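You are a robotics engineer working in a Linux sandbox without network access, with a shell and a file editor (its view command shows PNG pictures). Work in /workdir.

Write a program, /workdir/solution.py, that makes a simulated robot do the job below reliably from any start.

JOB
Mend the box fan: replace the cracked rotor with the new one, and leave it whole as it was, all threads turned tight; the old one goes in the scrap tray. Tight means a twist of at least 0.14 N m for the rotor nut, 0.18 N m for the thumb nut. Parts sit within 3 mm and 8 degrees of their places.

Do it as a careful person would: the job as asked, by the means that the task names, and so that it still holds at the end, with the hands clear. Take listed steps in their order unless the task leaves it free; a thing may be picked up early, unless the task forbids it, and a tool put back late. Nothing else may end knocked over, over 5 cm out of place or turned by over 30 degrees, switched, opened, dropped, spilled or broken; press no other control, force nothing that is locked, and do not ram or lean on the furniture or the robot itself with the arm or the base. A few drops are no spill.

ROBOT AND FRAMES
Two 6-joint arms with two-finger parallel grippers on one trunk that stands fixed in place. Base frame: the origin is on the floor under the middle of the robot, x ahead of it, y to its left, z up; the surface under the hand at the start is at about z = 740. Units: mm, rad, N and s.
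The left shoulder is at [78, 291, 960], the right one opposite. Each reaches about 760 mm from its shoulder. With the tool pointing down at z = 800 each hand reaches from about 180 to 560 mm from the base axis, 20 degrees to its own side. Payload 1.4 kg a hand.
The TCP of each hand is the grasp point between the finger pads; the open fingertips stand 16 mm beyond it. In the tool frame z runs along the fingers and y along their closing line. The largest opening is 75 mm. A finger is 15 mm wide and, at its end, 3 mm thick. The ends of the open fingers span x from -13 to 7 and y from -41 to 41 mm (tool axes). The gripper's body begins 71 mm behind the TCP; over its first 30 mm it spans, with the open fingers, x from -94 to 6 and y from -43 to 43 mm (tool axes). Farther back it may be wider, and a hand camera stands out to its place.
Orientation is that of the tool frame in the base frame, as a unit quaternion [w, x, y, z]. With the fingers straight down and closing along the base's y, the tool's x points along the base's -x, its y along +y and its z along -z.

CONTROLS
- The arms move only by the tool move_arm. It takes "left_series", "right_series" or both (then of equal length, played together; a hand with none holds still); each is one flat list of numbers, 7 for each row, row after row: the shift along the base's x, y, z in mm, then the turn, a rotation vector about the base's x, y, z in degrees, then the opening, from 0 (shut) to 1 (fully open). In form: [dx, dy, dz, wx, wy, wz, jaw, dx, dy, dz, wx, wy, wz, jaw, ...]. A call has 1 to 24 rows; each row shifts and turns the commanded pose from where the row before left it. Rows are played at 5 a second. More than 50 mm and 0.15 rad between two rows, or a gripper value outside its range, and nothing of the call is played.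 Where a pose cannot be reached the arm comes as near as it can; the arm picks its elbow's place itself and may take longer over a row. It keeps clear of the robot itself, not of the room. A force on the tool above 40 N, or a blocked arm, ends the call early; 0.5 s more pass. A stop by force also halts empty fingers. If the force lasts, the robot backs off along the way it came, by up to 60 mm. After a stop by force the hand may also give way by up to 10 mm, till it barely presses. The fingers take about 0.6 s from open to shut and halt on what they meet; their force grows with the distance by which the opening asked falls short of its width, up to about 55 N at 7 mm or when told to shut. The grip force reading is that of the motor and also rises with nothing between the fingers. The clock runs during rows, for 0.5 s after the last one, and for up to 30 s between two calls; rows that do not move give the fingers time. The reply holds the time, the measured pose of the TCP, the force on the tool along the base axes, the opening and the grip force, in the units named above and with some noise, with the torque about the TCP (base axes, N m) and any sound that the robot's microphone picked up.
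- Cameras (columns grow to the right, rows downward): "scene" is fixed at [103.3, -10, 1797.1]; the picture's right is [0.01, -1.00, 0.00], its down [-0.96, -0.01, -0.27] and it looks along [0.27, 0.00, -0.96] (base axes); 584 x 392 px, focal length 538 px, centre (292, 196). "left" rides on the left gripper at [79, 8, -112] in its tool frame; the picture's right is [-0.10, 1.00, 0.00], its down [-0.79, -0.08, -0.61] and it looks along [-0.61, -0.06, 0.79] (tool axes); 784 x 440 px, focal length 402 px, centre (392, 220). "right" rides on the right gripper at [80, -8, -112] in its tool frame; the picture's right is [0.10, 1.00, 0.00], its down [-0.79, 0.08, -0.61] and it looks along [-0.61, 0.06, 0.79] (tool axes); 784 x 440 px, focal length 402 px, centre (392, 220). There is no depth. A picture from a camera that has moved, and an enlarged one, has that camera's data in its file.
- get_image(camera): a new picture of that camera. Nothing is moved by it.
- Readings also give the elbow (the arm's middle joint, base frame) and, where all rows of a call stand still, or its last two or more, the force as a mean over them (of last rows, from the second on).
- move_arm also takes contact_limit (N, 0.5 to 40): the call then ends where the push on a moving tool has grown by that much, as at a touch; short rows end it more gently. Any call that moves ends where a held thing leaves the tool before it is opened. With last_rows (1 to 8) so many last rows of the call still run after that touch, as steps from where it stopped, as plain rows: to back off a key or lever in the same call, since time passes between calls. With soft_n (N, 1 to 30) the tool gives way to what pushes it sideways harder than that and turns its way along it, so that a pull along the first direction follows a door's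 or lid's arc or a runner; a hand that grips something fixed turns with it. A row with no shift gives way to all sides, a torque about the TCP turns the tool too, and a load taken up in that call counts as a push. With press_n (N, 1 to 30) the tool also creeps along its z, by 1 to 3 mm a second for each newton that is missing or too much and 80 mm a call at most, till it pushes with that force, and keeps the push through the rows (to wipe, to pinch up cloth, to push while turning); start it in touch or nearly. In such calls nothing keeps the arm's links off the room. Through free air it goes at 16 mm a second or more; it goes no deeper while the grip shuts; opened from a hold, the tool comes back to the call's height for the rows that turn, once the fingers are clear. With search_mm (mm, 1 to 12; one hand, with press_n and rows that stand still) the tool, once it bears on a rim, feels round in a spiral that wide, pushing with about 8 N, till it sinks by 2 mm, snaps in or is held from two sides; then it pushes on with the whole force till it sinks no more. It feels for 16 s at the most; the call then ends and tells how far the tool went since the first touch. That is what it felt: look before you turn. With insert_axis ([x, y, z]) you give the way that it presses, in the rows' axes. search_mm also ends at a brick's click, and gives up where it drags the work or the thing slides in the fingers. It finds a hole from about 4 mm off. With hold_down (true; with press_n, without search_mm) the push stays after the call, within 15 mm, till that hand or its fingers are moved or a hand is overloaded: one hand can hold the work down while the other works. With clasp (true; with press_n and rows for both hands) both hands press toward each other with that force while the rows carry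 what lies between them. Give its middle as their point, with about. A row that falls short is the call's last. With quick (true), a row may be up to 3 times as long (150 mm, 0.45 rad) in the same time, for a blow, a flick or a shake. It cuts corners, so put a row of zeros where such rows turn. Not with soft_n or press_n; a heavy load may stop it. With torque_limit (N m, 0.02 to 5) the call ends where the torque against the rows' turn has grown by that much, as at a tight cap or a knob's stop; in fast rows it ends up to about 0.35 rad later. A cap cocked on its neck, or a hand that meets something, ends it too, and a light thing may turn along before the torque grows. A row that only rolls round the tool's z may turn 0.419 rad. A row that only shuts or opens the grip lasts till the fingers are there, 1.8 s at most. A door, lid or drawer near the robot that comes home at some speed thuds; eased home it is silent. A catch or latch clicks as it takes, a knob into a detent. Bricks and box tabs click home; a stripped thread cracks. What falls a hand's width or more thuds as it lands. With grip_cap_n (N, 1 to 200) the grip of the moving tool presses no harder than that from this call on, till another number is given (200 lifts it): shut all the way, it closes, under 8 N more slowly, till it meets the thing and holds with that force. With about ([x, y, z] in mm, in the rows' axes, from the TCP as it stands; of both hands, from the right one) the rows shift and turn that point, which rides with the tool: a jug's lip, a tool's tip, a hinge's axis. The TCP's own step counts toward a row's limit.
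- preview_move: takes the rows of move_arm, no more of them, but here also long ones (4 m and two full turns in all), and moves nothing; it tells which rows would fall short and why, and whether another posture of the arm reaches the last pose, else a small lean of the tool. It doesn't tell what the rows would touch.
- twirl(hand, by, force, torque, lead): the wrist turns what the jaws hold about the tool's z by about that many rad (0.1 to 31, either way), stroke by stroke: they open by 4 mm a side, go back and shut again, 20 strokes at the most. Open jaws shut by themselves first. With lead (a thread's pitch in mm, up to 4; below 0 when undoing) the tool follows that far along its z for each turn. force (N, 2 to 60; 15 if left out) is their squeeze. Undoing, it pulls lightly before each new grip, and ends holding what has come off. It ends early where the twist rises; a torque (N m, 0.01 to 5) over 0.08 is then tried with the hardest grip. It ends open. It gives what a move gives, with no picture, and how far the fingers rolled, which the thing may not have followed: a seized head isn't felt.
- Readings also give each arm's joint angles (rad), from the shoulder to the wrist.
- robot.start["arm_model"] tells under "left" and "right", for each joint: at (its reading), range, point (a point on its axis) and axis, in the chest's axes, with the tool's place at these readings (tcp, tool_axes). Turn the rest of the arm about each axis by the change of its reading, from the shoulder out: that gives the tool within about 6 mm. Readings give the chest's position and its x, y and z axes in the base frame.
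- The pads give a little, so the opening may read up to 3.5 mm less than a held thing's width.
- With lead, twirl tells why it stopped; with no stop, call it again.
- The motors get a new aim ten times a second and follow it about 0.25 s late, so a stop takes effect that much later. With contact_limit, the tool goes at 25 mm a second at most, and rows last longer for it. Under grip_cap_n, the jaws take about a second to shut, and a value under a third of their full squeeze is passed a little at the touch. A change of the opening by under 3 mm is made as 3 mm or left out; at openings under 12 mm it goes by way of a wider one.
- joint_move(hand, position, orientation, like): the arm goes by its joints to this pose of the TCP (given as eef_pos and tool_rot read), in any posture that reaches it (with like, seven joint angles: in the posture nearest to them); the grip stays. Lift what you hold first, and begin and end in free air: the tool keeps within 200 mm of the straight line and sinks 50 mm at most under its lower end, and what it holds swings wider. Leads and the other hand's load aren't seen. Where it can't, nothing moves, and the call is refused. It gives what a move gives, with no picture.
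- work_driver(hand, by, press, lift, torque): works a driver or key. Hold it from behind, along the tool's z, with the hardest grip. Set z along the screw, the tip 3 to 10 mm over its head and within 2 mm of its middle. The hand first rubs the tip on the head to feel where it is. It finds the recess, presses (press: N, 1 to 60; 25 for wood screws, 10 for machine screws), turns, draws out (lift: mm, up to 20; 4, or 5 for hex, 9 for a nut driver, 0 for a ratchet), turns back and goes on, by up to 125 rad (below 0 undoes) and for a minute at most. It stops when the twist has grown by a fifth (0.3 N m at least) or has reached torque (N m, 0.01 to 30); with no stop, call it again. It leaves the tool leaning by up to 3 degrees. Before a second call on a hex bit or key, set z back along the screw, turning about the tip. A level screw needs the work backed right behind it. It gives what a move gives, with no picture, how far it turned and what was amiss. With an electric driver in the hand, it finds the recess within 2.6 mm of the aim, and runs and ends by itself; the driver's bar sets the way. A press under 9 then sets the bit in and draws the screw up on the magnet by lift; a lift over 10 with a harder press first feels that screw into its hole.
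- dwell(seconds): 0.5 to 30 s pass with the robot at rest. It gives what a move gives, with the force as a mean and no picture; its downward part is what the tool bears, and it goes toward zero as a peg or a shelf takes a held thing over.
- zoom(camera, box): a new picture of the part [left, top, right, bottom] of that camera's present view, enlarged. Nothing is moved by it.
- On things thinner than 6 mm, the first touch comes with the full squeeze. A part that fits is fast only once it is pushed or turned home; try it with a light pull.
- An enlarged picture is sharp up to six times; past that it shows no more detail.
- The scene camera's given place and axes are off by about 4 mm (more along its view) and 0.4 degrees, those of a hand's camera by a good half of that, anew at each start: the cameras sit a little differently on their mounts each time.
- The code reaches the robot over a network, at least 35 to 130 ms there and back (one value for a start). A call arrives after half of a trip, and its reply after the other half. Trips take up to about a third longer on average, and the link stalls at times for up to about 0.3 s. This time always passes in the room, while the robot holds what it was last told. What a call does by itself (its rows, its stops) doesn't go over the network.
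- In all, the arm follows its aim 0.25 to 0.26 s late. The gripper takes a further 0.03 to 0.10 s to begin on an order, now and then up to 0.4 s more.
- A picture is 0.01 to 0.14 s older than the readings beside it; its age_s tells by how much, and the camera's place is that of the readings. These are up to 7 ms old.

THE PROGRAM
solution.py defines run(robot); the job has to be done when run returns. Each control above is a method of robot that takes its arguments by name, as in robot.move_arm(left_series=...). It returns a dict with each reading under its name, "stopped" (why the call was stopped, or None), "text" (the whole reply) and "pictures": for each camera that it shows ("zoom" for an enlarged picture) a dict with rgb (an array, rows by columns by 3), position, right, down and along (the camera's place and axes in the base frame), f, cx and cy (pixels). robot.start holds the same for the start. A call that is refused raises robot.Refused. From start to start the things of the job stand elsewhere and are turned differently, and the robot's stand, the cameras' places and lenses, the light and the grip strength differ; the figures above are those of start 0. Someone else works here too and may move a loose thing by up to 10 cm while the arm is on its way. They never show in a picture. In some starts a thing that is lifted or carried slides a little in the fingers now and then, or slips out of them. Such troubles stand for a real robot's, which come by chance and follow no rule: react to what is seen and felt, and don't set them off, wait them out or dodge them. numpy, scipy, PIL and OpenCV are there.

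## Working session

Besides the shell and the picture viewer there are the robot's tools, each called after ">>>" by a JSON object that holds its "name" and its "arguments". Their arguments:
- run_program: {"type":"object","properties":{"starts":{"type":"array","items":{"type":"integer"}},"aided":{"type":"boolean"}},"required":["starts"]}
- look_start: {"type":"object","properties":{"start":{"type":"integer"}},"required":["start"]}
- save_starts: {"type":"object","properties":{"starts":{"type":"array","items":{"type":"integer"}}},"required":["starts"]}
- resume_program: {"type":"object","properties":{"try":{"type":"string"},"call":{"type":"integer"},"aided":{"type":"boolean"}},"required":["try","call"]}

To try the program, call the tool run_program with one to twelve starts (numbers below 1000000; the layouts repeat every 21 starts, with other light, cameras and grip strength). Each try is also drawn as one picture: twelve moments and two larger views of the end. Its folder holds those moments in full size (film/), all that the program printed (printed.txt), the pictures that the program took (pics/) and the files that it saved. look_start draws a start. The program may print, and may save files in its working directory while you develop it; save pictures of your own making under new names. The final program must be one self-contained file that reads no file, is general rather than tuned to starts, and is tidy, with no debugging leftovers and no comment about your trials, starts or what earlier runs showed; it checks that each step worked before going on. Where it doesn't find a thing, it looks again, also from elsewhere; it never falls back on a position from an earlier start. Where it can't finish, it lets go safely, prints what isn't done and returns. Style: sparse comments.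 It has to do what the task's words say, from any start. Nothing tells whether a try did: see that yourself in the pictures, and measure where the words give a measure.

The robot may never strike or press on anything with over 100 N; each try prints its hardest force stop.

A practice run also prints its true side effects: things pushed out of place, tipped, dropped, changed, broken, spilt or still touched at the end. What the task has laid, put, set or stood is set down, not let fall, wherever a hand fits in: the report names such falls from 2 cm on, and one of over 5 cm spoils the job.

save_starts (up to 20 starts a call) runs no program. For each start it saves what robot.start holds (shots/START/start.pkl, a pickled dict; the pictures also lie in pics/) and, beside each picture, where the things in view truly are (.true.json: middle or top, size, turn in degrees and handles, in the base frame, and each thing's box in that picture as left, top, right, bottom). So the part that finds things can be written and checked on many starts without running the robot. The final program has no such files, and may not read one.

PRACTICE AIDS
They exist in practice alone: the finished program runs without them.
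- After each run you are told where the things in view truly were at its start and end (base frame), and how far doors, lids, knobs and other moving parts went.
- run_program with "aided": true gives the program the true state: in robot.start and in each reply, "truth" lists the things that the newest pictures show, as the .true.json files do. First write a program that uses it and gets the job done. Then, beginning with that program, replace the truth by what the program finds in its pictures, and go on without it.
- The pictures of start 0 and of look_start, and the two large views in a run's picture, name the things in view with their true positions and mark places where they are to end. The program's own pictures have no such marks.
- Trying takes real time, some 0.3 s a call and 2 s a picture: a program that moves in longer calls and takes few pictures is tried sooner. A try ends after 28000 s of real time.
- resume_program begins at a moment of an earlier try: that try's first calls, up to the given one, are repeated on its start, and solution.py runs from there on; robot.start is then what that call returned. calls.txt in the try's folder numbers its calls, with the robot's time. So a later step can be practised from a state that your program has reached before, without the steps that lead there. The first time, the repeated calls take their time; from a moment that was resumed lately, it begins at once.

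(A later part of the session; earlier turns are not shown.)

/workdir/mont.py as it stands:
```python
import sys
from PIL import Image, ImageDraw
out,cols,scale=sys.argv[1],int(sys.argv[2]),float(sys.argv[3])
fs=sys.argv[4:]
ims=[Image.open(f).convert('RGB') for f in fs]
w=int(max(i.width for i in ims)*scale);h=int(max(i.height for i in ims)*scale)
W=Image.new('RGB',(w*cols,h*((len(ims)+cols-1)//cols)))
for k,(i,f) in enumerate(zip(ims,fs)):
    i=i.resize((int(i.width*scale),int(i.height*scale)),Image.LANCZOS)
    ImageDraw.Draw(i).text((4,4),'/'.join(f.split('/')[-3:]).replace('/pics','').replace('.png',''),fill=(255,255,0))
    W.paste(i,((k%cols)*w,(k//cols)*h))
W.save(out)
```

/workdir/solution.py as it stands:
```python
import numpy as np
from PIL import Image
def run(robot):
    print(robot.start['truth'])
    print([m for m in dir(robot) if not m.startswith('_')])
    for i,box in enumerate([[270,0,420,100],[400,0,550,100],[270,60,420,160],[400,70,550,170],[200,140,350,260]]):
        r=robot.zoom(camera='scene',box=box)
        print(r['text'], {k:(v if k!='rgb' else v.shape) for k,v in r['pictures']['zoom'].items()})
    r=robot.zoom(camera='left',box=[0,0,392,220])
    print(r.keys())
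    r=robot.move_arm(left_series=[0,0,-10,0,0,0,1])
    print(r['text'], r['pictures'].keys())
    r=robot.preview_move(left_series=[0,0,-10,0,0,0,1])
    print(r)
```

View /workdir/view/a.png

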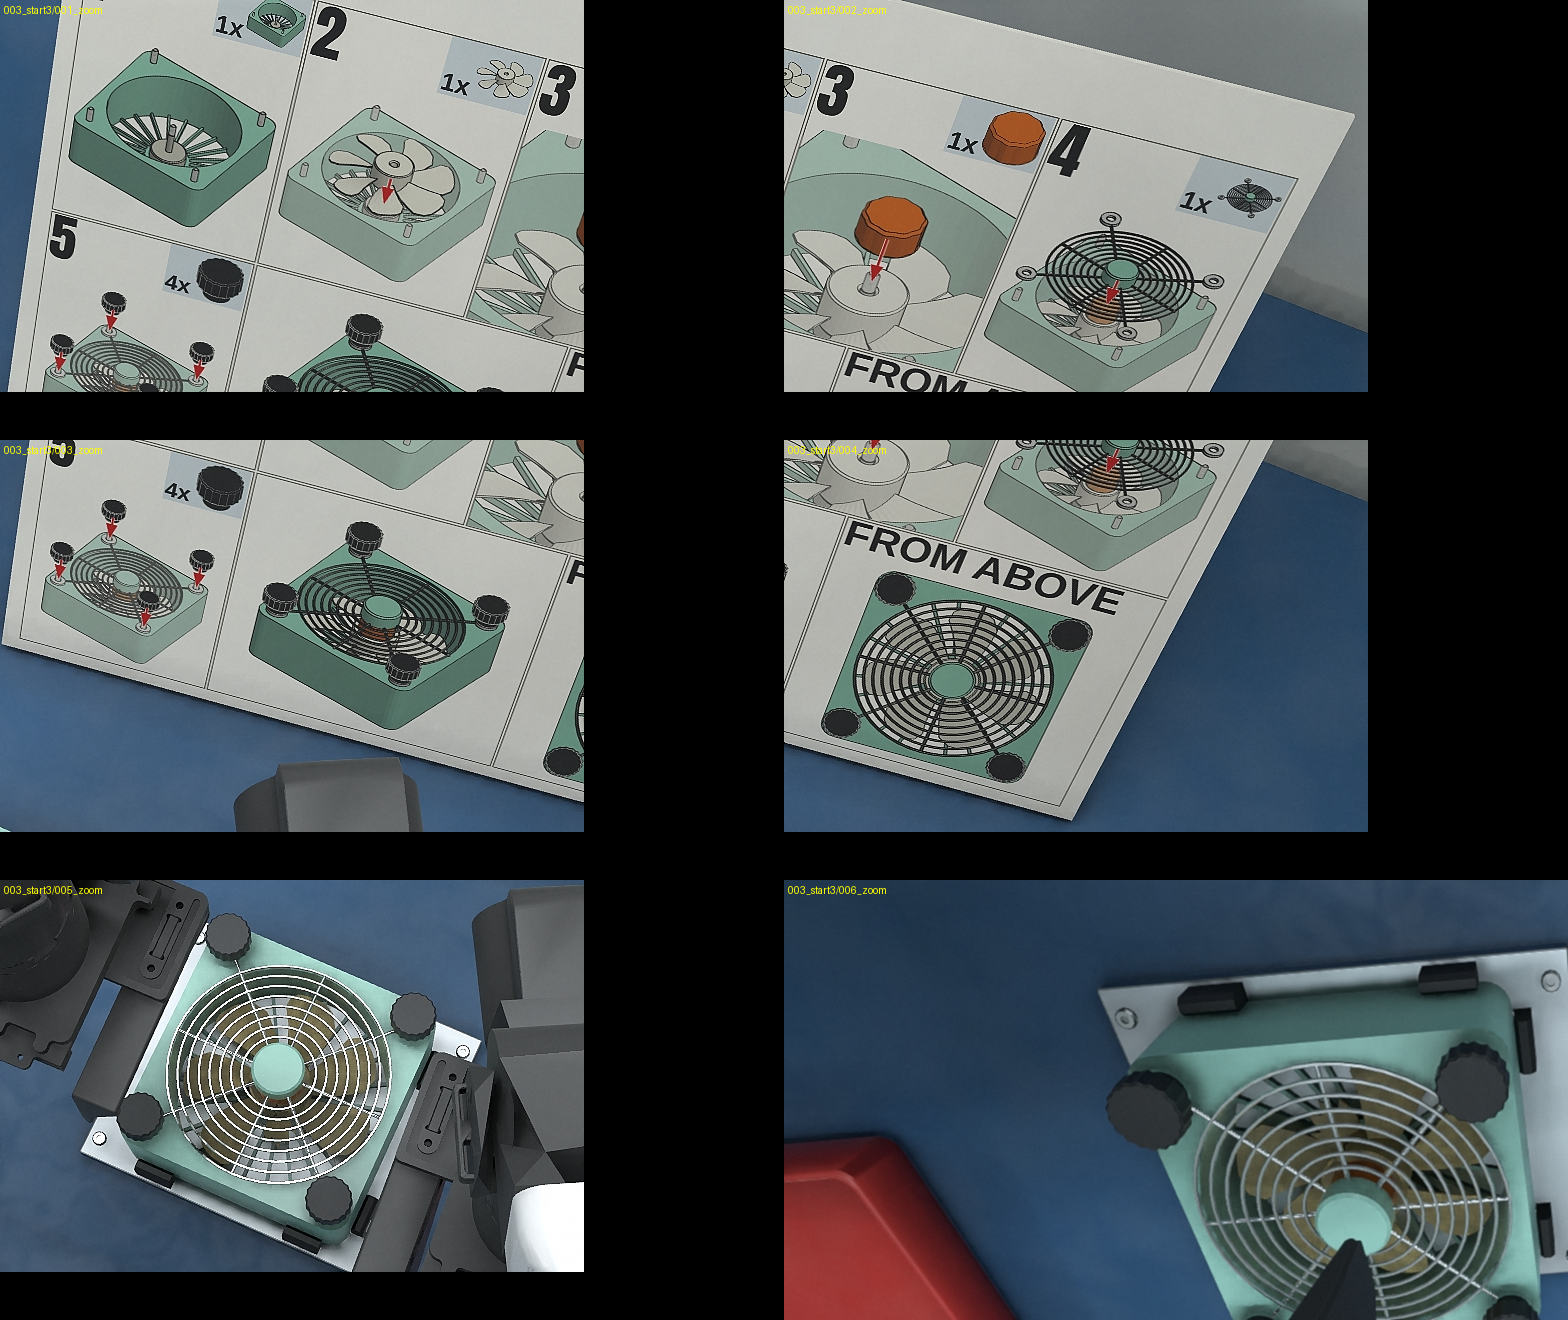

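```bash
cd /workdir; mkdir -p src; cat > src/exp_base.py <<'EOF'
import numpy as np, pickle, time, os
from scipy.spatial.transform import Rotation as Rot
np.set_printoptions(precision=2, suppress=True, linewidth=160)
R0=np.diag([-1.,1,-1])
def Rz(a): return Rot.from_euler('z',a,degrees=True).as_matrix()
def quat(q): return Rot.from_quat([q[1],q[2],q[3],q[0]]).as_matrix()
def rv(R): return np.degrees(Rot.from_matrix(R).as_rotvec())
LOG=[]
class Arm:
    def __init__(s,robot,side):
        s.r=robot; s.side=side; s.read(robot.start); s.cp=s.p.copy(); s.cR=s.R.copy(); s.jaw=s.open/75
        s.jaw=min(1,s.jaw)
    def read(s,r):
        s.last=r
        s.p=np.array(r[s.side+'_eef_pos']); s.R=quat(r[s.side+'_tool_rot']); s.q=np.array(r[s.side+'_joint angles'])
        s.F=np.array(r[s.side+'_wrist_force']); s.T=np.array(r[s.side+'_wrist_torque']); s.open=r[s.side+'_opening']; s.gf=r[s.side+'_grasp_force']
    def show(s,tag=''):
        print(tag,'t',s.last['t'],'p',s.p,'err',s.p-s.cp,'rerr',rv(s.R@s.cR.T),'F',s.F,'T',s.T,'open',s.open,'gf',s.gf,'stop',s.last['stopped'])
    def go(s,p=None,R=None,jaw=None,step=40,rstep=8,hold=0,**kw):
        p=s.cp if p is None else np.array(p,float); R=s.cR if R is None else R
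        if jaw is not None: s.jaw=jaw
        d=p-s.cp; w=rv(R@s.cR.T)
        n=int(max(1,np.ceil(np.linalg.norm(d)/step),np.ceil(np.linalg.norm(w)/rstep)))
        rows=[list(d/n)+list(w/n)+[s.jaw]]*n+[[0]*6+[s.jaw]]*hold
        for i in range(0,len(rows),24):
            r=s.r.move_arm(**{s.side+'_series':[float(x) for row in rows[i:i+24] for x in row]},**kw)
        s.cp=p.copy(); s.cR=R.copy(); s.read(r)
        return r
    def pic(s,tag='',box=None):
        r=s.r.get_image(camera=s.side) if box is None else s.r.zoom(camera=s.side,box=box)
        P=list(r['pictures'].values())[0]
        LOG.append(dict(tag=tag,side=s.side,pic=P,p=s.p,R=s.R,q=s.q,cp=s.cp,cR=s.cR,open=s.open,truth=r.get('truth')))
        return P
def dump():
    pickle.dump(LOG,open('log.pkl','wb'))
def thing(r,name):
    return [np.array(t['centre']) for t in r['truth'] if t['name']==name and 'centre' in t]
EOF
cat src/exp_base.py > solution.py; cat >> solution.py <<'EOF'
def run(robot):
    print(os.getcwd())
    L=Arm(robot,'left'); A=Arm(robot,'right')
    c=thing(robot.start,'box fan case')[0]; nr=thing(robot.start,'new rotor')[0]
    L.go([nr[0],nr[1],950]); L.show('L')
    L.go([nr[0],nr[1],850]); L.show('L'); L.pic('rotor')
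    L.go([nr[0],nr[1],800]); L.show('L'); L.pic('rotor')
    L.go([nr[0]+60,nr[1],800]); L.show('L'); L.pic('rotor')
    L.pic('rotorz',[262,0,522,146])
    L.go([nr[0],nr[1]+50,950]); L.show('L')
    A.go([c[0],c[1],950],R0); A.show('A'); A.pic('fan')
    A.go([c[0],c[1],900]); A.show('A'); A.pic('fan')
    A.go([c[0],c[1],860]); A.show('A'); A.pic('fan')
    A.go(R=Rz(45)@R0); A.show('A'); A.pic('fan')
    A.go(R=Rz(90)@R0); A.show('A'); A.pic('fan')
    A.go(R=Rz(-45)@R0); A.show('A'); A.pic('fan')
    A.go([c[0]-57,c[1]-57,860],R0); A.show('A'); A.pic('fan')
    for k in range(6):
        A.go(A.cp+[1,0,0]); A.show('x+1')
    for k in range(6):
        A.go(A.cp+[-1,0,0]); A.show('x-1')
    for k in range(6):
        A.go(A.cp+[0,1,0]); A.show('y+1')
    for k in range(6):
        A.go(A.cp+[0,0,1]); A.show('z+1')
    for k in range(6):
        A.go(A.cp+[0,0,-1]); A.show('z-1')
    A.go(hold=10); A.show('hold')
    A.go(jaw=0,hold=2); A.show('shut'); A.pic('shut')
    r=robot.get_image(camera='scene'); print(r.keys())
    dump()
EOF
```

```text
(no output)
```

>>> {"name": "run_program", "arguments": {"starts": [0], "aided": true}}

```text
start 0: the program ran to its end; ended at 50 s after 57 calls; force stops 0; side effects: none; picture: runs/004_start0/film.png
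truly, at the start (base frame, mm): new rotor middle [364.0, 324.0, 751.0], turned -42.0 degrees; wire guard middle [358.0, 10.0, 807.0], turned -90.0 degrees; rotor nut middle [358.0, 10.0, 792.0], turned -90.0 degrees; thumb nut middle [301.0, 67.0, 813.0], turned -90.0 degrees; thumb nut middle [415.0, 67.0, 813.0], turned -90.0 degrees; thumb nut middle [301.0, -47.0, 813.0], turned -90.0 degrees; thumb nut middle [415.0, -47.0, 813.0], turned -90.0 degrees; cracked rotor middle [358.0, 10.0, 773.0], turned -90.0 degrees; scrap tray top [418.0, -290.0, 744.0], turned -90.0 degrees; box fan case middle [358.0, 10.0, 781.0], turned -90.0 degrees; scrap tray middle [418.0, -290.0, 757.0], turned -90.0 degrees; box fan leaflet middle [663.0, 91.0, 873.0], turned -76.0 degrees
truly, at the end (base frame, mm): new rotor middle [364.0, 324.0, 751.0], turned -42.0 degrees; wire guard middle [358.0, 10.0, 807.0], turned -90.0 degrees; rotor nut middle [358.0, 10.0, 792.0], turned -90.0 degrees; thumb nut middle [301.0, 67.0, 813.0], turned -90.0 degrees; thumb nut middle [415.0, 67.0, 813.0], turned -90.0 degrees; thumb nut middle [301.0, -47.0, 813.0], turned -90.0 degrees; cracked rotor middle [358.0, 10.0, 773.0], turned -90.0 degrees; scrap tray top [418.0, -290.0, 744.0], turned -90.0 degrees; box fan case middle [358.0, 10.0, 781.0], turned -90.0 degrees; scrap tray middle [418.0, -290.0, 757.0], turned -90.0 degrees; box fan leaflet middle [663.0, 91.0, 873.0], turned -76.0 degrees
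. ] err [ 0.  -0.1 -1. ] rerr [-0.11 -0.23  0.34] F [-2.3 -2.1  0.4] T [ 0.02 -0.02  0.01] open 74.9 gf 0.0 stop None
y+1 t 34.5 p [301.5 -42.  859.6] err [ 0.5  0.  -0.4] rerr [ 0.   -0.23  0.34] F [-1.4 -2.3  0.6] T [-0.01 -0.01  0.02] open 74.9 gf 0.0 stop None
y+1 t 35.3 p [301.2 -40.8 860. ] err [0.2 0.2 0. ] rerr [ 0.   -0.23  0.34] F [-1.2 -2.5 -0.4] T [ 0.02 -0.03  0.02] open 74.9 gf 0.1 stop None
z+1 t 36.1 p [300.4 -41.1 860.3] err [-0.6 -0.1 -0.7] rerr [-0.11 -0.11  0.34] F [-2.5 -2.8 -0.9] T [ 0.01 -0.02 -0.01] open 74.9 gf 0.1 stop None
z+1 t 36.9 p [301.  -41.  861.6] err [ 0.   0.  -0.4] rerr [-0.11 -0.11  0.34] F [-0.8 -1.2 -0.6] T [0.02 0.   0.01] open 74.9 gf 0.1 stop None
z+1 t 37.7 p [301.1 -40.9 862.1] err [ 0.1  0.1 -0.9] rerr [-0.11 -0.11  0.34] F [-0.4 -1.1  0. ] T [ 0.02 -0.04  0.01] open 74.9 gf 0.1 stop None
z+1 t 38.5 p [300.7 -41.  863.1] err [-0.3  0.  -0.9] rerr [-0.23  0.    0.34] F [ 0.7 -0.2 -2. ] T [ 0.02 -0.01  0.02] open 74.9 gf 0.1 stop None
z+1 t 39.3 p [300.7 -41.2 864.3] err [-0.3 -0.2 -0.7] rerr [-0.23  0.    0.34] F [ 0.2 -0.5 -1.5] T [0.   0.03 0.02] open 74.9 gf 0.0 stop None
z+1 t 40.1 p [300.6 -41.1 865.6] err [-0.4 -0.1 -0.4] rerr [-0.23  0.    0.34] F [ 0.4  0.1 -1.3] T [ 0.   -0.04  0.02] open 74.9 gf 0.1 stop None
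z-1 t 40.9 p [300.9 -41.  865.1] err [-0.1  0.   0.1] rerr [-0.11 -0.11  0.23] F [-2.5 -1.7 -0.1] T [-0.03  0.03  0.04] open 74.9 gf 0.1 stop None
z-1 t 41.8 p [300.7 -41.  863.8] err [-0.3  0.  -0.2] rerr [-0.11 -0.11  0.23] F [0.  0.1 1.1] T [0.01 0.02 0.02] open 74.9 gf 0.0 stop None
z-1 t 42.6 p [300.6 -41.  863.8] err [-0.4  0.   0.8] rerr [-0.11 -0.11  0.23] F [-0.7  0.1  1. ] T [-0.02  0.02  0.01] open 74.9 gf 0.2 stop None
z-1 t 43.4 p [301.2 -40.5 861.9] err [ 0.2  0.5 -0.1] rerr [-0.11 -0.11  0.23] F [ 0.3 -1.   2. ] T [-0.01  0.04  0.01] open 74.9 gf 0.1 stop None
z-1 t 44.2 p [300.7 -40.8 860.8] err [-0.3  0.2 -0.2] rerr [-0.23  0.    0.23] F [0.2 0.3 0.4] T [0.   0.02 0.02] open 74.9 gf 0.0 stop None
z-1 t 45.0 p [300.3 -41.4 860.2] err [-0.7 -0.4  0.2] rerr [-0.23  0.    0.23] F [0.1 0.4 0.7] T [-0.03  0.01  0.02] open 74.9 gf 0.1 stop None
hold t 47.8 p [300.2 -41.5 860.2] err [-0.8 -0.5  0.2] rerr [-0.23  0.    0.23] F [ 0.1  0.6 -0.3] T [0.   0.   0.03] open 74.9 gf 0.1 stop None
shut t 49.6 p [300.  -41.3 859.3] err [-1.  -0.3 -0.7] rerr [0.   0.23 0.11] F [0.6 1.  0.5] T [-0.02  0.01 -0.03] open 0.0 gf 37.4 stop None
dict_keys(['stopped', 'text', 'taken', 'truth', 'pictures'])
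```

```bash
cd /workdir; head -30 runs/004_start0/printed.txt; ls runs/004_start0 runs/004_start0/pics | tr '\n' ' '; python3 mont.py view/a.png 2 1 $(ls runs/004_start0/pics/*.png | grep -v 000_ | grep -v scene)
```

```text
/workdir/runs/004_start0
L t 1.6 p [362.2 326.3 949.8] err [-1.8  2.3 -0.2] rerr [ 0.34 -0.    0.12] F [-3.6 -0.1 -1. ] T [0.   0.01 0.05] open 74.9 gf 0.1 stop None
L t 2.8 p [365.2 326.3 850. ] err [1.2 2.3 0. ] rerr [ 0.34 -0.12  0.12] F [-0.1 -0.1  1.4] T [0.02 0.03 0.04] open 74.9 gf 0.3 stop None
L t 4.0 p [364.5 325.2 800.4] err [0.5 1.2 0.4] rerr [ 0.34 -0.12  0.  ] F [-0.4  0.3  1.8] T [ 0.06  0.06 -0.02] open 74.9 gf 0.0 stop None
L t 5.1 p [424.2 327.  799.9] err [ 0.2  3.  -0.1] rerr [ 0.34 -0.12 -0.11] F [-4.7  0.9  1. ] T [ 0.05 -0.05  0.01] open 74.9 gf 0.2 stop None
L t 6.9 p [365.1 376.3 951.5] err [1.1 2.3 1.5] rerr [0.34 0.23 0.12] F [5.8 0.2 1.5] T [0.04 0.04 0.08] open 74.9 gf 0.0 stop None
A t 8.5 p [356.8  12.  949.1] err [-1.2  2.  -0.9] rerr [ 0.34 -0.11  0.34] F [-7.  -6.2 -2.3] T [ 0.05 -0.02  0.04] open 74.9 gf 0.0 stop None
A t 9.7 p [356.6  11.7 899.1] err [-1.4  1.7 -0.9] rerr [0.23 0.11 0.23] F [0.3 1.7 0.8] T [-0.02  0.08  0.03] open 74.9 gf 0.0 stop None
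A t 10.6 p [357.   11.2 861.7] err [-1.   1.2  1.7] rerr [ 0.34 -0.11  0.11] F [-0.1  0.9  2.1] T [-0.03  0.06 -0.01] open 74.9 gf 0.1 stop None
A t 12.5 p [358.   10.1 860.2] err [0.  0.1 0.2] rerr [ 0.19 -0.17  0.03] F [-3.1 -3.5 -0.9] T [ 0.01  0.   -0.07] open 74.9 gf 0.0 stop None
A t 14.5 p [358.    8.8 858.8] err [ 0.  -1.2 -1.2] rerr [-0.24  0.08 -0.16] F [ 3.9  3.7 -0.4] T [-0.05  0.01 -0.03] open 74.9 gf 0.2 stop None
A t 18.6 p [357.6  10.1 859. ] err [-0.4  0.1 -1. ] rerr [-0.26 -0.02  0.44] F [5.6 4.8 0.1] T [-0.05  0.01  0.05] open 74.9 gf 0.1 stop None
A t 20.5 p [300.4 -47.3 859.3] err [-0.6 -0.3 -0.7] rerr [-0.34  0.11 -0.34] F [ 4.   3.2 -0.4] T [-0.04  0.04 -0.04] open 74.9 gf 0.2 stop None
x+1 t 21.5 p [301.3 -47.5 859.5] err [-0.7 -0.5 -0.5] rerr [-0.34  0.11 -0.34] F [-4.2 -3.  -0.6] T [ 0.01 -0.02  0.  ] open 74.9 gf 0.1 stop None
x+1 t 22.3 p [302.2 -47.7 859.6] err [-0.8 -0.7 -0.4] rerr [-0.23  0.   -0.34] F [-2.3 -1.6 -1. ] T [-0.02 -0.01 -0.02] open 74.9 gf 0.0 stop None
x+1 t 23.1 p [304.5 -46.3 860.3] err [0.5 0.7 0.3] rerr [ 0.   -0.23  0.  ] F [2.3 2.1 0.6] T [-0.03 -0.02 -0.07] open 74.9 gf 0.1 stop None
x+1 t 23.9 p [305.6 -47.  860.5] err [0.6 0.  0.5] rerr [ 0.   -0.23 -0.11] F [-1.5 -0.9 -0.3] T [ 0.03  0.   -0.04] open 74.9 gf 0.0 stop None
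x+1 t 24.7 p [306.7 -46.3 860.7] err [0.7 0.7 0.7] rerr [ 0.   -0.23 -0.11] F [-2.4 -1.4 -0.3] T [ 0.01 -0.01 -0.01] open 74.9 gf 0.0 stop None
x+1 t 25.5 p [307.5 -45.5 860.4] err [0.5 1.5 0.4] rerr [-0.11 -0.23  0.  ] F [-1.6 -1.5 -1.8] T [ 0.   -0.04  0.02] open 74.9 gf 0.0 stop None
x-1 t 26.3 p [307.  -46.3 859.9] err [ 1.   0.7 -0.1] rerr [-0.23 -0.11  0.  ] F [ 1.7  1.3 -0.6] T [ 0.02 -0.01  0.01] open 74.9 gf 0.0 stop None
x-1 t 27.1 p [305.  -47.1 859.7] err [ 0.  -0.1 -0.3] rerr [-0.23  0.    0.  ] F [2.6 2.4 0.7] T [-0.02  0.01 -0.01] open 74.9 gf 0.1 stop None
x-1 t 28.0 p [303.9 -47.7 859.5] err [-0.1 -0.7 -0.5] rerr [-0.34  0.11  0.11] F [ 2.7  2.3 -1.1] T [0.   0.01 0.03] open 74.9 gf 0.0 stop None
x-1 t 28.8 p [302.6 -47.6 859.3] err [-0.4 -0.6 -0.7] rerr [-0.23  0.    0.23] F [ 3.   1.3 -0.7] T [-0.02  0.    0.02] open 74.9 gf 0.0 stop None
x-1 t 29.6 p [301.7 -47.3 858.9] err [-0.3 -0.3 -1.1] rerr [-0.34  0.11  0.23] F [ 2.6  1.2 -0.9] T [-0.03  0.02  0.03] open 74.9 gf 0.1 stop None
x-1 t 30.4 p [300.1 -48.1 858.8] err [-0.9 -1.1 -1.2] rerr [-0.34  0.11  0.23] F [ 3.5  2.2 -0.3] T [-0.02  0.01  0.01] open 74.9 gf 0.1 stop None
y+1 t 31.2 p [300.6 -47.1 859. ] err [-0.4 -1.1 -1. ] rerr [-0.23  0.    0.23] F [-1.9 -2.1 -0.2] T [0.02 0.02 0.04] open 74.9 gf 0.1 stop None
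y+1 t 32.0 p [300.4 -45.2 859.5] err [-0.6 -0.2 -0.5] rerr [-0.23 -0.11  0.23] F [-1.8 -1.2 -0.1] T [0.01 0.   0.01] open 74.9 gf 0.1 stop None
y+1 t 32.8 p [300.6 -44.2 859.6] err [-0.4 -0.2 -0.4] rerr [-0.11 -0.11  0.34] F [-3.  -3.6  0. ] T [-0.02  0.    0.04] open 74.9 gf 0.1 stop None
y+1 t 33.6 p [301.  -43.1 859. ] err [ 0.  -0.1 -1. ] rerr [-0.11 -0.23  0.34] F [-2.3 -2.1  0.4] T [ 0.02 -0.02  0.01] open 74.9 gf 0.0 stop None
y+1 t 34.5 p [301.5 -42.  859.6] err [ 0.5  0.  -0.4] rerr [ 0.   -0.23  0.34] F [-1.4 -2.3  0.6] T [-0.01 -0.01  0.02] open 74.9 gf 0.0 stop None
runs/004_start0: calls.txt film film.png log.pkl pics printed.txt solution.py  runs/004_start0/pics: 000_left.json 000_left.png 000_right.json 000_right.png 000_scene.json 000_scene.png 003_left.json 003_left.png 005_left.json 005_left.png 008_left.json 008_left.png 009_zoom.json 009_zoom.png 012_right.json 012_right.png 014_right.json 014_right.png 017_right.json 017_right.png 019_right.json 019_right.png 021_right.json 021_right.png 024_right.json 024_right.png 026_right.json 026_right.png 064_right.json 064_right.png 065_scene.json 065_scene.png 
```

View /workdir/view/a.png

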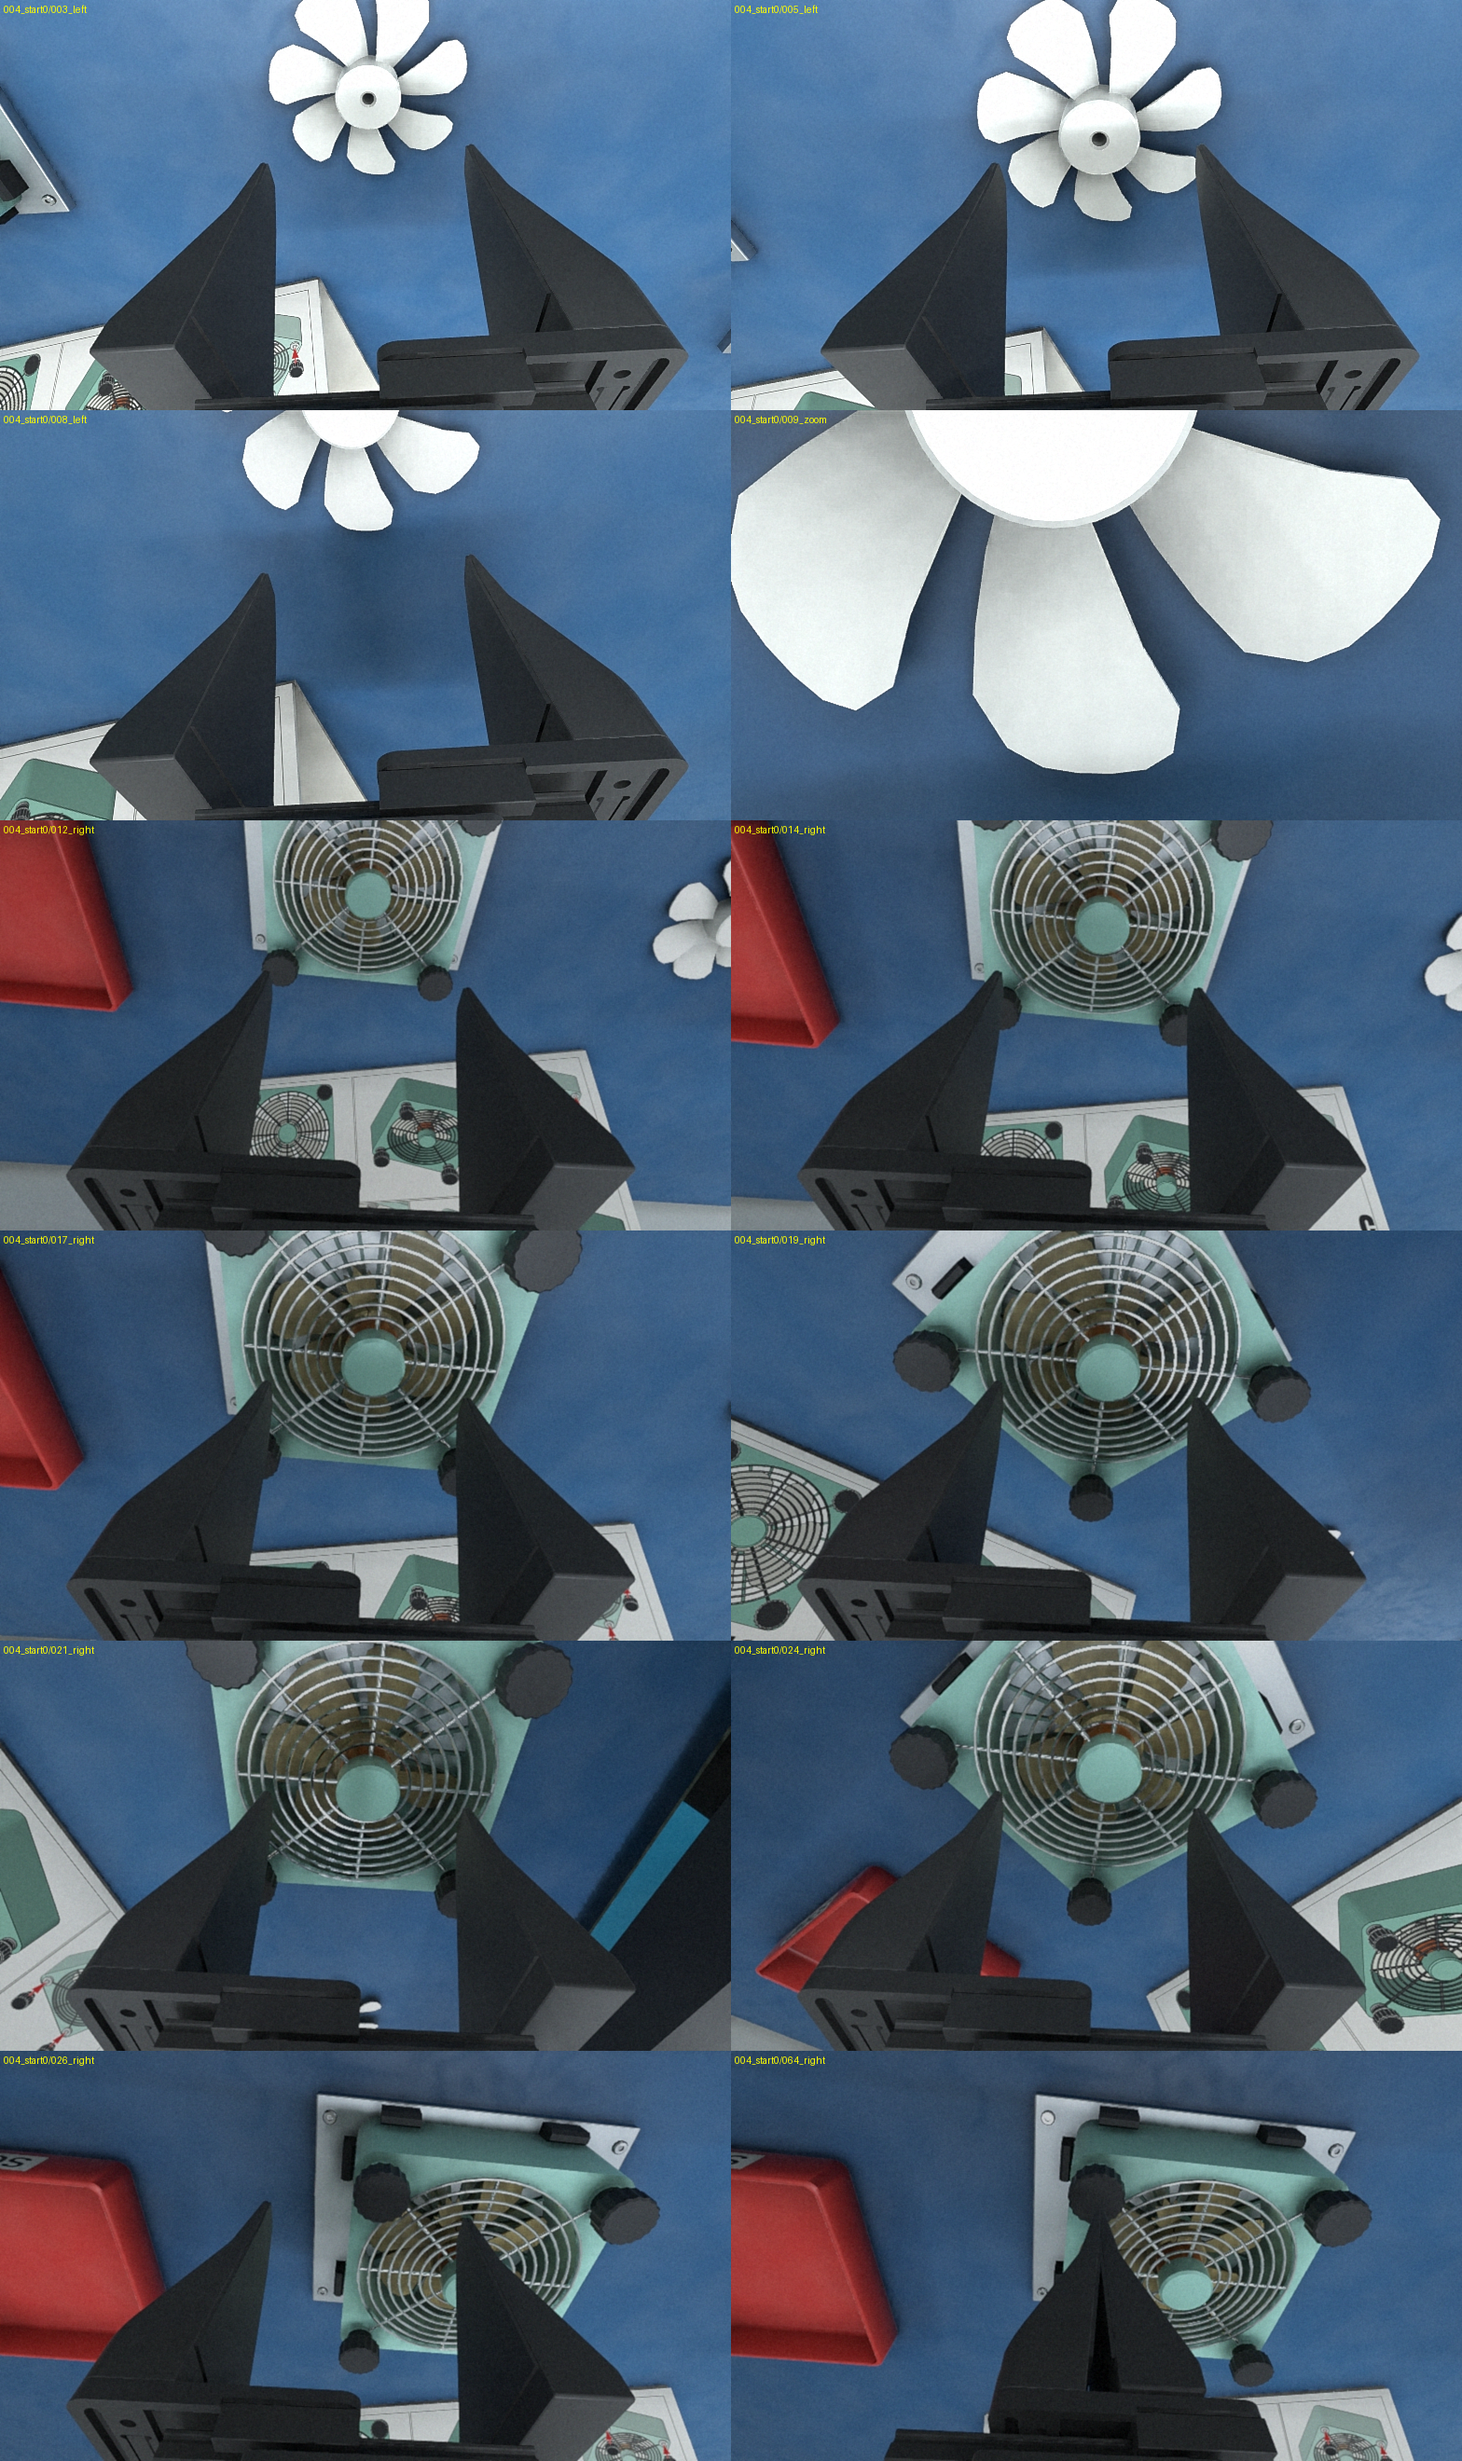

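```bash
cd /workdir; python3 mont.py view/a.png 5 0.42 $(for s in $(seq 1 20); do echo shots/$s/pics/000_left.png shots/$s/pics/000_right.png; done); python3 -c "
import pickle,numpy as np
from scipy.spatial.transform import Rotation as Rot
np.set_printoptions(precision=3,suppress=True,linewidth=200)
for s in range(0,12):
    d=pickle.load(open(f'shots/{s}/start.pkl','rb'))
    o=[]
    for h in ['left','right']:
        q=d[h+'_tool_rot'];R=Rot.from_quat([q[1],q[2],q[3],q[0]]).as_matrix();P=d['pictures'][h]
        o+=[np.round(R.T@(P['position']-d[h+'_eef_pos']),1),R.T@P['along'],P['f'],P['rgb'].shape[:2]]
    print(s,*o,d['pictures']['scene']['f'],d['pictures']['scene']['rgb'].shape[:2],d['chest position'],d['arm_model']['left']['point'][0])
"
```

```text
0 [  79.8    7.  -111.2] [-0.608 -0.061  0.792] 401.7 (440, 784) [  79.5   -7.9 -110.9] [-0.609  0.058  0.791] 401.7 (440, 784) 538.5 (392, 584) [0.2, -0.1, 960.0] [60.0, 300.0, -40.9]
1 [  78.3    8.  -110.6] [-0.608 -0.058  0.792] 401.7 (440, 784) [  79.4   -7.6 -111.3] [-0.607  0.059  0.793] 401.7 (440, 784) 386.8 (392, 584) [0.2, 0.0, 960.0] [60.0, 300.0, -40.9]
2 [  80.4    6.6 -110.5] [-0.609 -0.061  0.791] 401.7 (440, 784) [  79.6   -7.7 -111.2] [-0.61   0.058  0.791] 401.7 (440, 784) 538.5 (392, 584) [-0.1, 0.0, 960.2] [60.0, 300.0, -40.9]
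3 [  79.4    9.  -111.2] [-0.609 -0.061  0.791] 401.7 (440, 784) [  79.6   -7.4 -111.7] [-0.609  0.058  0.791] 401.7 (440, 784) 538.5 (392, 584) [-0.2, 0.1, 960.0] [60.0, 300.0, -40.9]
4 [  78.5    8.2 -110.9] [-0.609 -0.06   0.79 ] 401.7 (440, 784) [  79.7   -7.8 -111.2] [-0.609  0.059  0.79 ] 401.7 (440, 784) 433.9 (392, 584) [-0.1, -0.1, 960.0] [60.0, 300.0, -40.9]
5 [  78.6    7.3 -111.2] [-0.609 -0.057  0.791] 401.7 (440, 784) [  79.5   -7.6 -111.3] [-0.609  0.06   0.791] 401.7 (440, 784) 538.5 (392, 584) [0.2, 0.0, 959.9] [60.0, 300.0, -40.9]
6 [  80.5    7.3 -111.1] [-0.61  -0.058  0.79 ] 401.7 (440, 784) [  79.5   -8.1 -111.2] [-0.61  0.06  0.79] 401.7 (440, 784) 538.5 (392, 584) [0.0, -0.0, 959.9] [60.0, 300.0, -40.9]
7 [  80.5    8.2 -110.7] [-0.61  -0.059  0.79 ] 401.7 (440, 784) [  79.5   -8.  -111.3] [-0.611  0.06   0.79 ] 401.7 (440, 784) 480.3 (392, 584) [0.0, -0.1, 959.8] [60.0, 300.0, -40.9]
8 [  79.9    8.6 -111. ] [-0.608 -0.058  0.791] 401.7 (440, 784) [  79.5   -7.8 -111.4] [-0.61  0.06  0.79] 401.7 (440, 784) 538.5 (392, 584) [-0.0, 0.1, 959.9] [60.0, 300.0, -40.9]
9 [  78.5    7.3 -110.8] [-0.609 -0.06   0.791] 401.7 (440, 784) [  79.5   -7.8 -111.2] [-0.609  0.059  0.791] 401.7 (440, 784) 488.7 (392, 584) [0.0, -0.0, 960.2] [60.0, 300.0, -40.9]
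10 [  78.5    8.3 -110.7] [-0.609 -0.059  0.791] 401.7 (440, 784) [  79.8   -8.1 -111.4] [-0.609  0.059  0.791] 401.7 (440, 784) 458.9 (392, 584) [0.2, 0.0, 959.7] [60.0, 300.0, -40.9]
11 [  78.1    8.1 -111. ] [-0.61  -0.061  0.79 ] 401.7 (440, 784) [  79.5   -8.1 -111.2] [-0.61   0.061  0.79 ] 401.7 (440, 784) 538.5 (392, 584) [0.0, 0.1, 960.0] [60.0, 300.0, -40.9]
```

View /workdir/view/a.png

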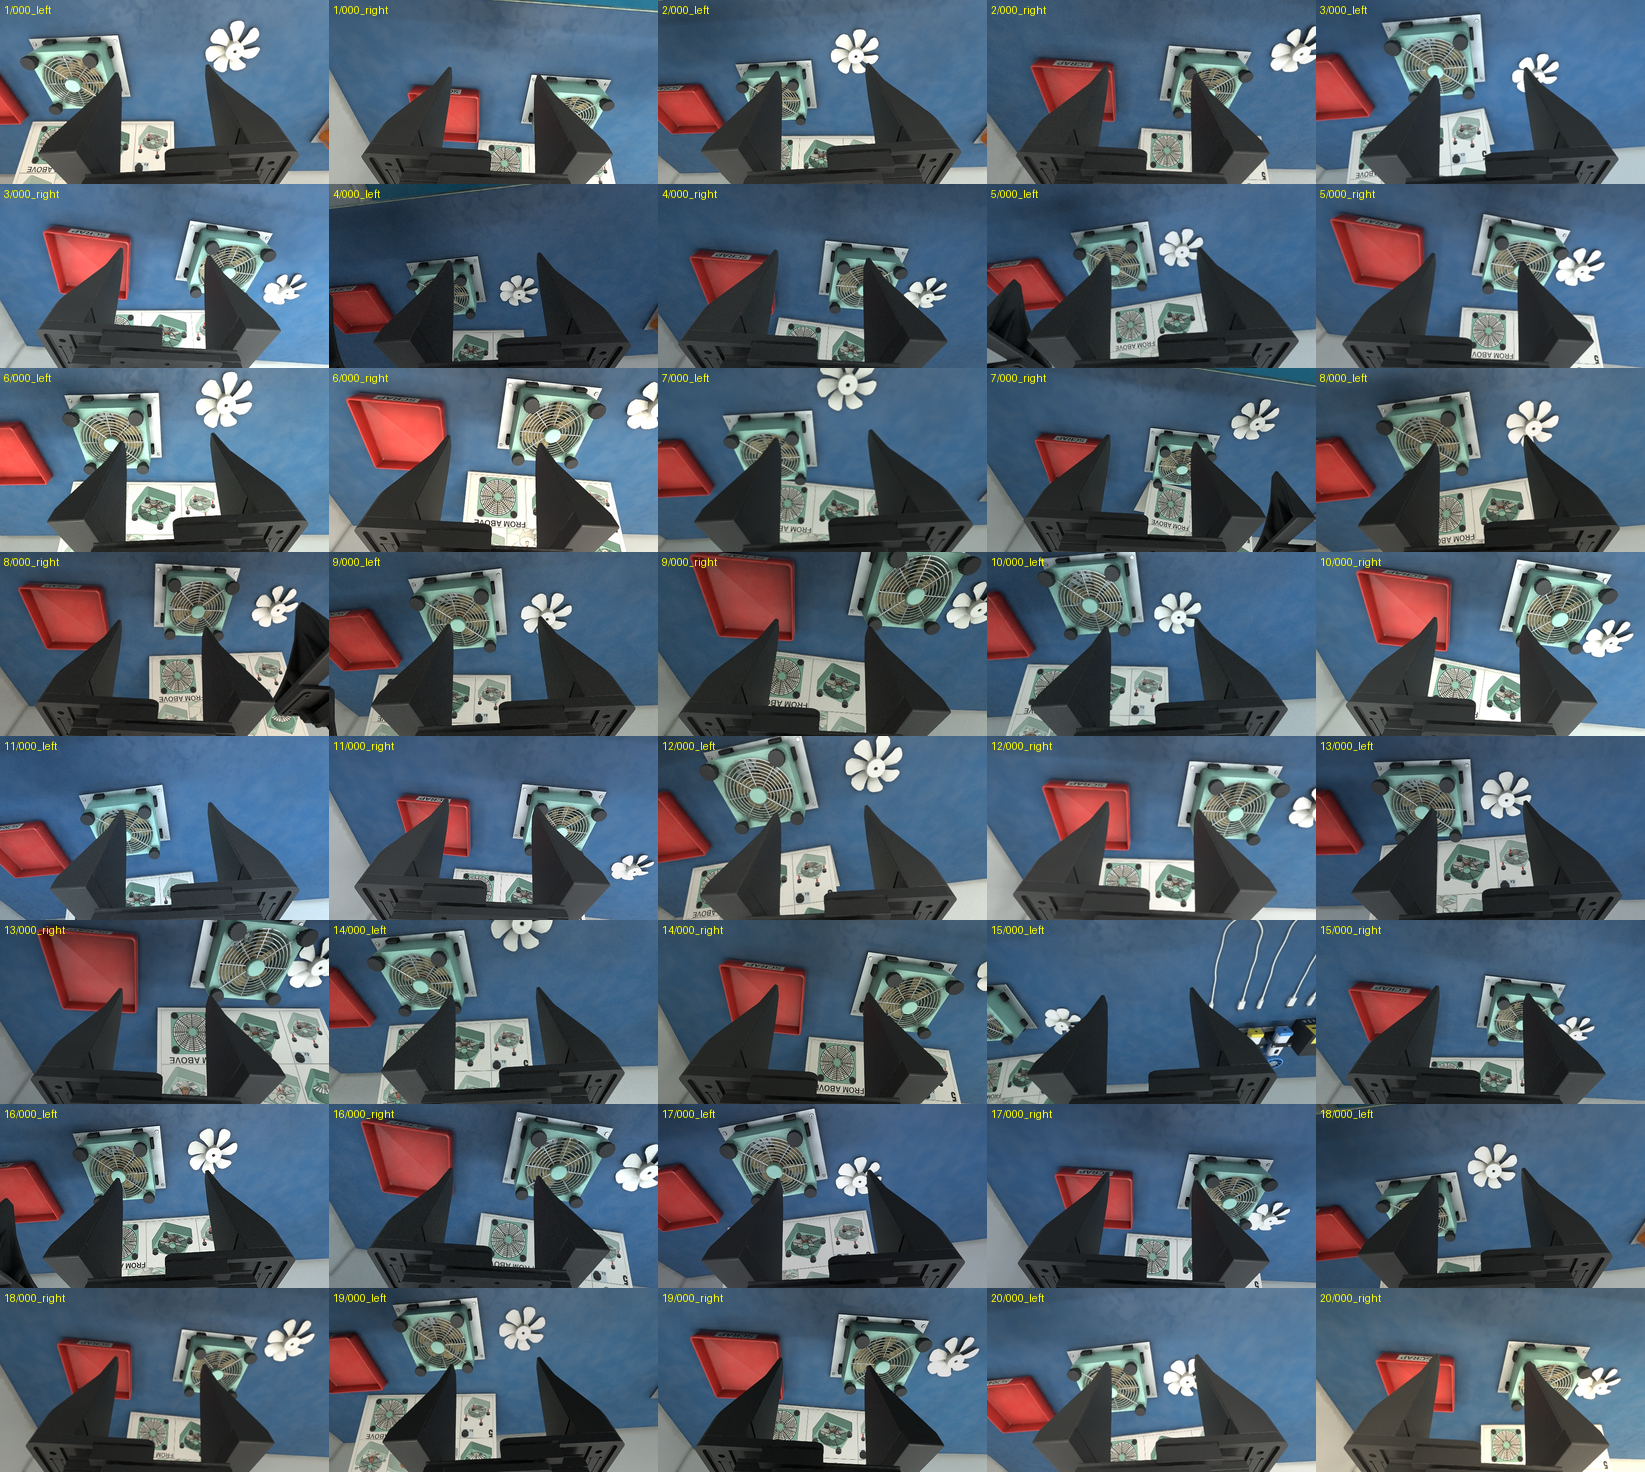

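```bash
cd /workdir; cat src/exp_base.py > solution.py; cat >> solution.py <<'EOF'
def proj(P,X):
    d=np.array(X)-P['position']; z=d@P['along']
    return np.array([P['cx']+P['f']*(d@P['right'])/z,P['cy']+P['f']*(d@P['down'])/z]),z
def zs(robot,X,half):
    P=robot.start['pictures']['scene']; u,z=proj(P,X); w=max(half*P['f']/z,49); h=w*392/584
    r=robot.zoom(camera='scene',box=[int(u[0]-w),int(u[1]-h),int(u[0]+w),int(u[1]+h)])
    LOG.append(dict(tag='scene',side='scene',pic=r['pictures']['zoom'],truth=r['truth']))
def run(robot):
    L=Arm(robot,'left'); A=Arm(robot,'right')
    c=thing(robot.start,'box fan case')[0]; nr=thing(robot.start,'new rotor')[0]
    L.go([300,300,1000]); A.go([300,-300,1000])
    zs(robot,c,130); zs(robot,nr,70)
    for a in (L,A):
        for j in (1,0.6,0.33,0):
            a.go(jaw=j,hold=1); a.pic('fingers')
        a.go(jaw=1,hold=1)
    for a,sg in ((L,1),(A,-1)):
        for off,yaw in (([-70,0,930],0),([-57,57,870],0),([-57,-57,870],0),([0,0,860],30),([0,sg*57,860],-60*sg),([-30,0,880],60*sg)):
            a.go([c[0]+off[0],c[1]+off[1],off[2]],Rz(yaw)@R0); a.pic('fan')
        a.go([300,300*sg,1000],R0)
    dump()
EOF
```

```text
(no output)
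```

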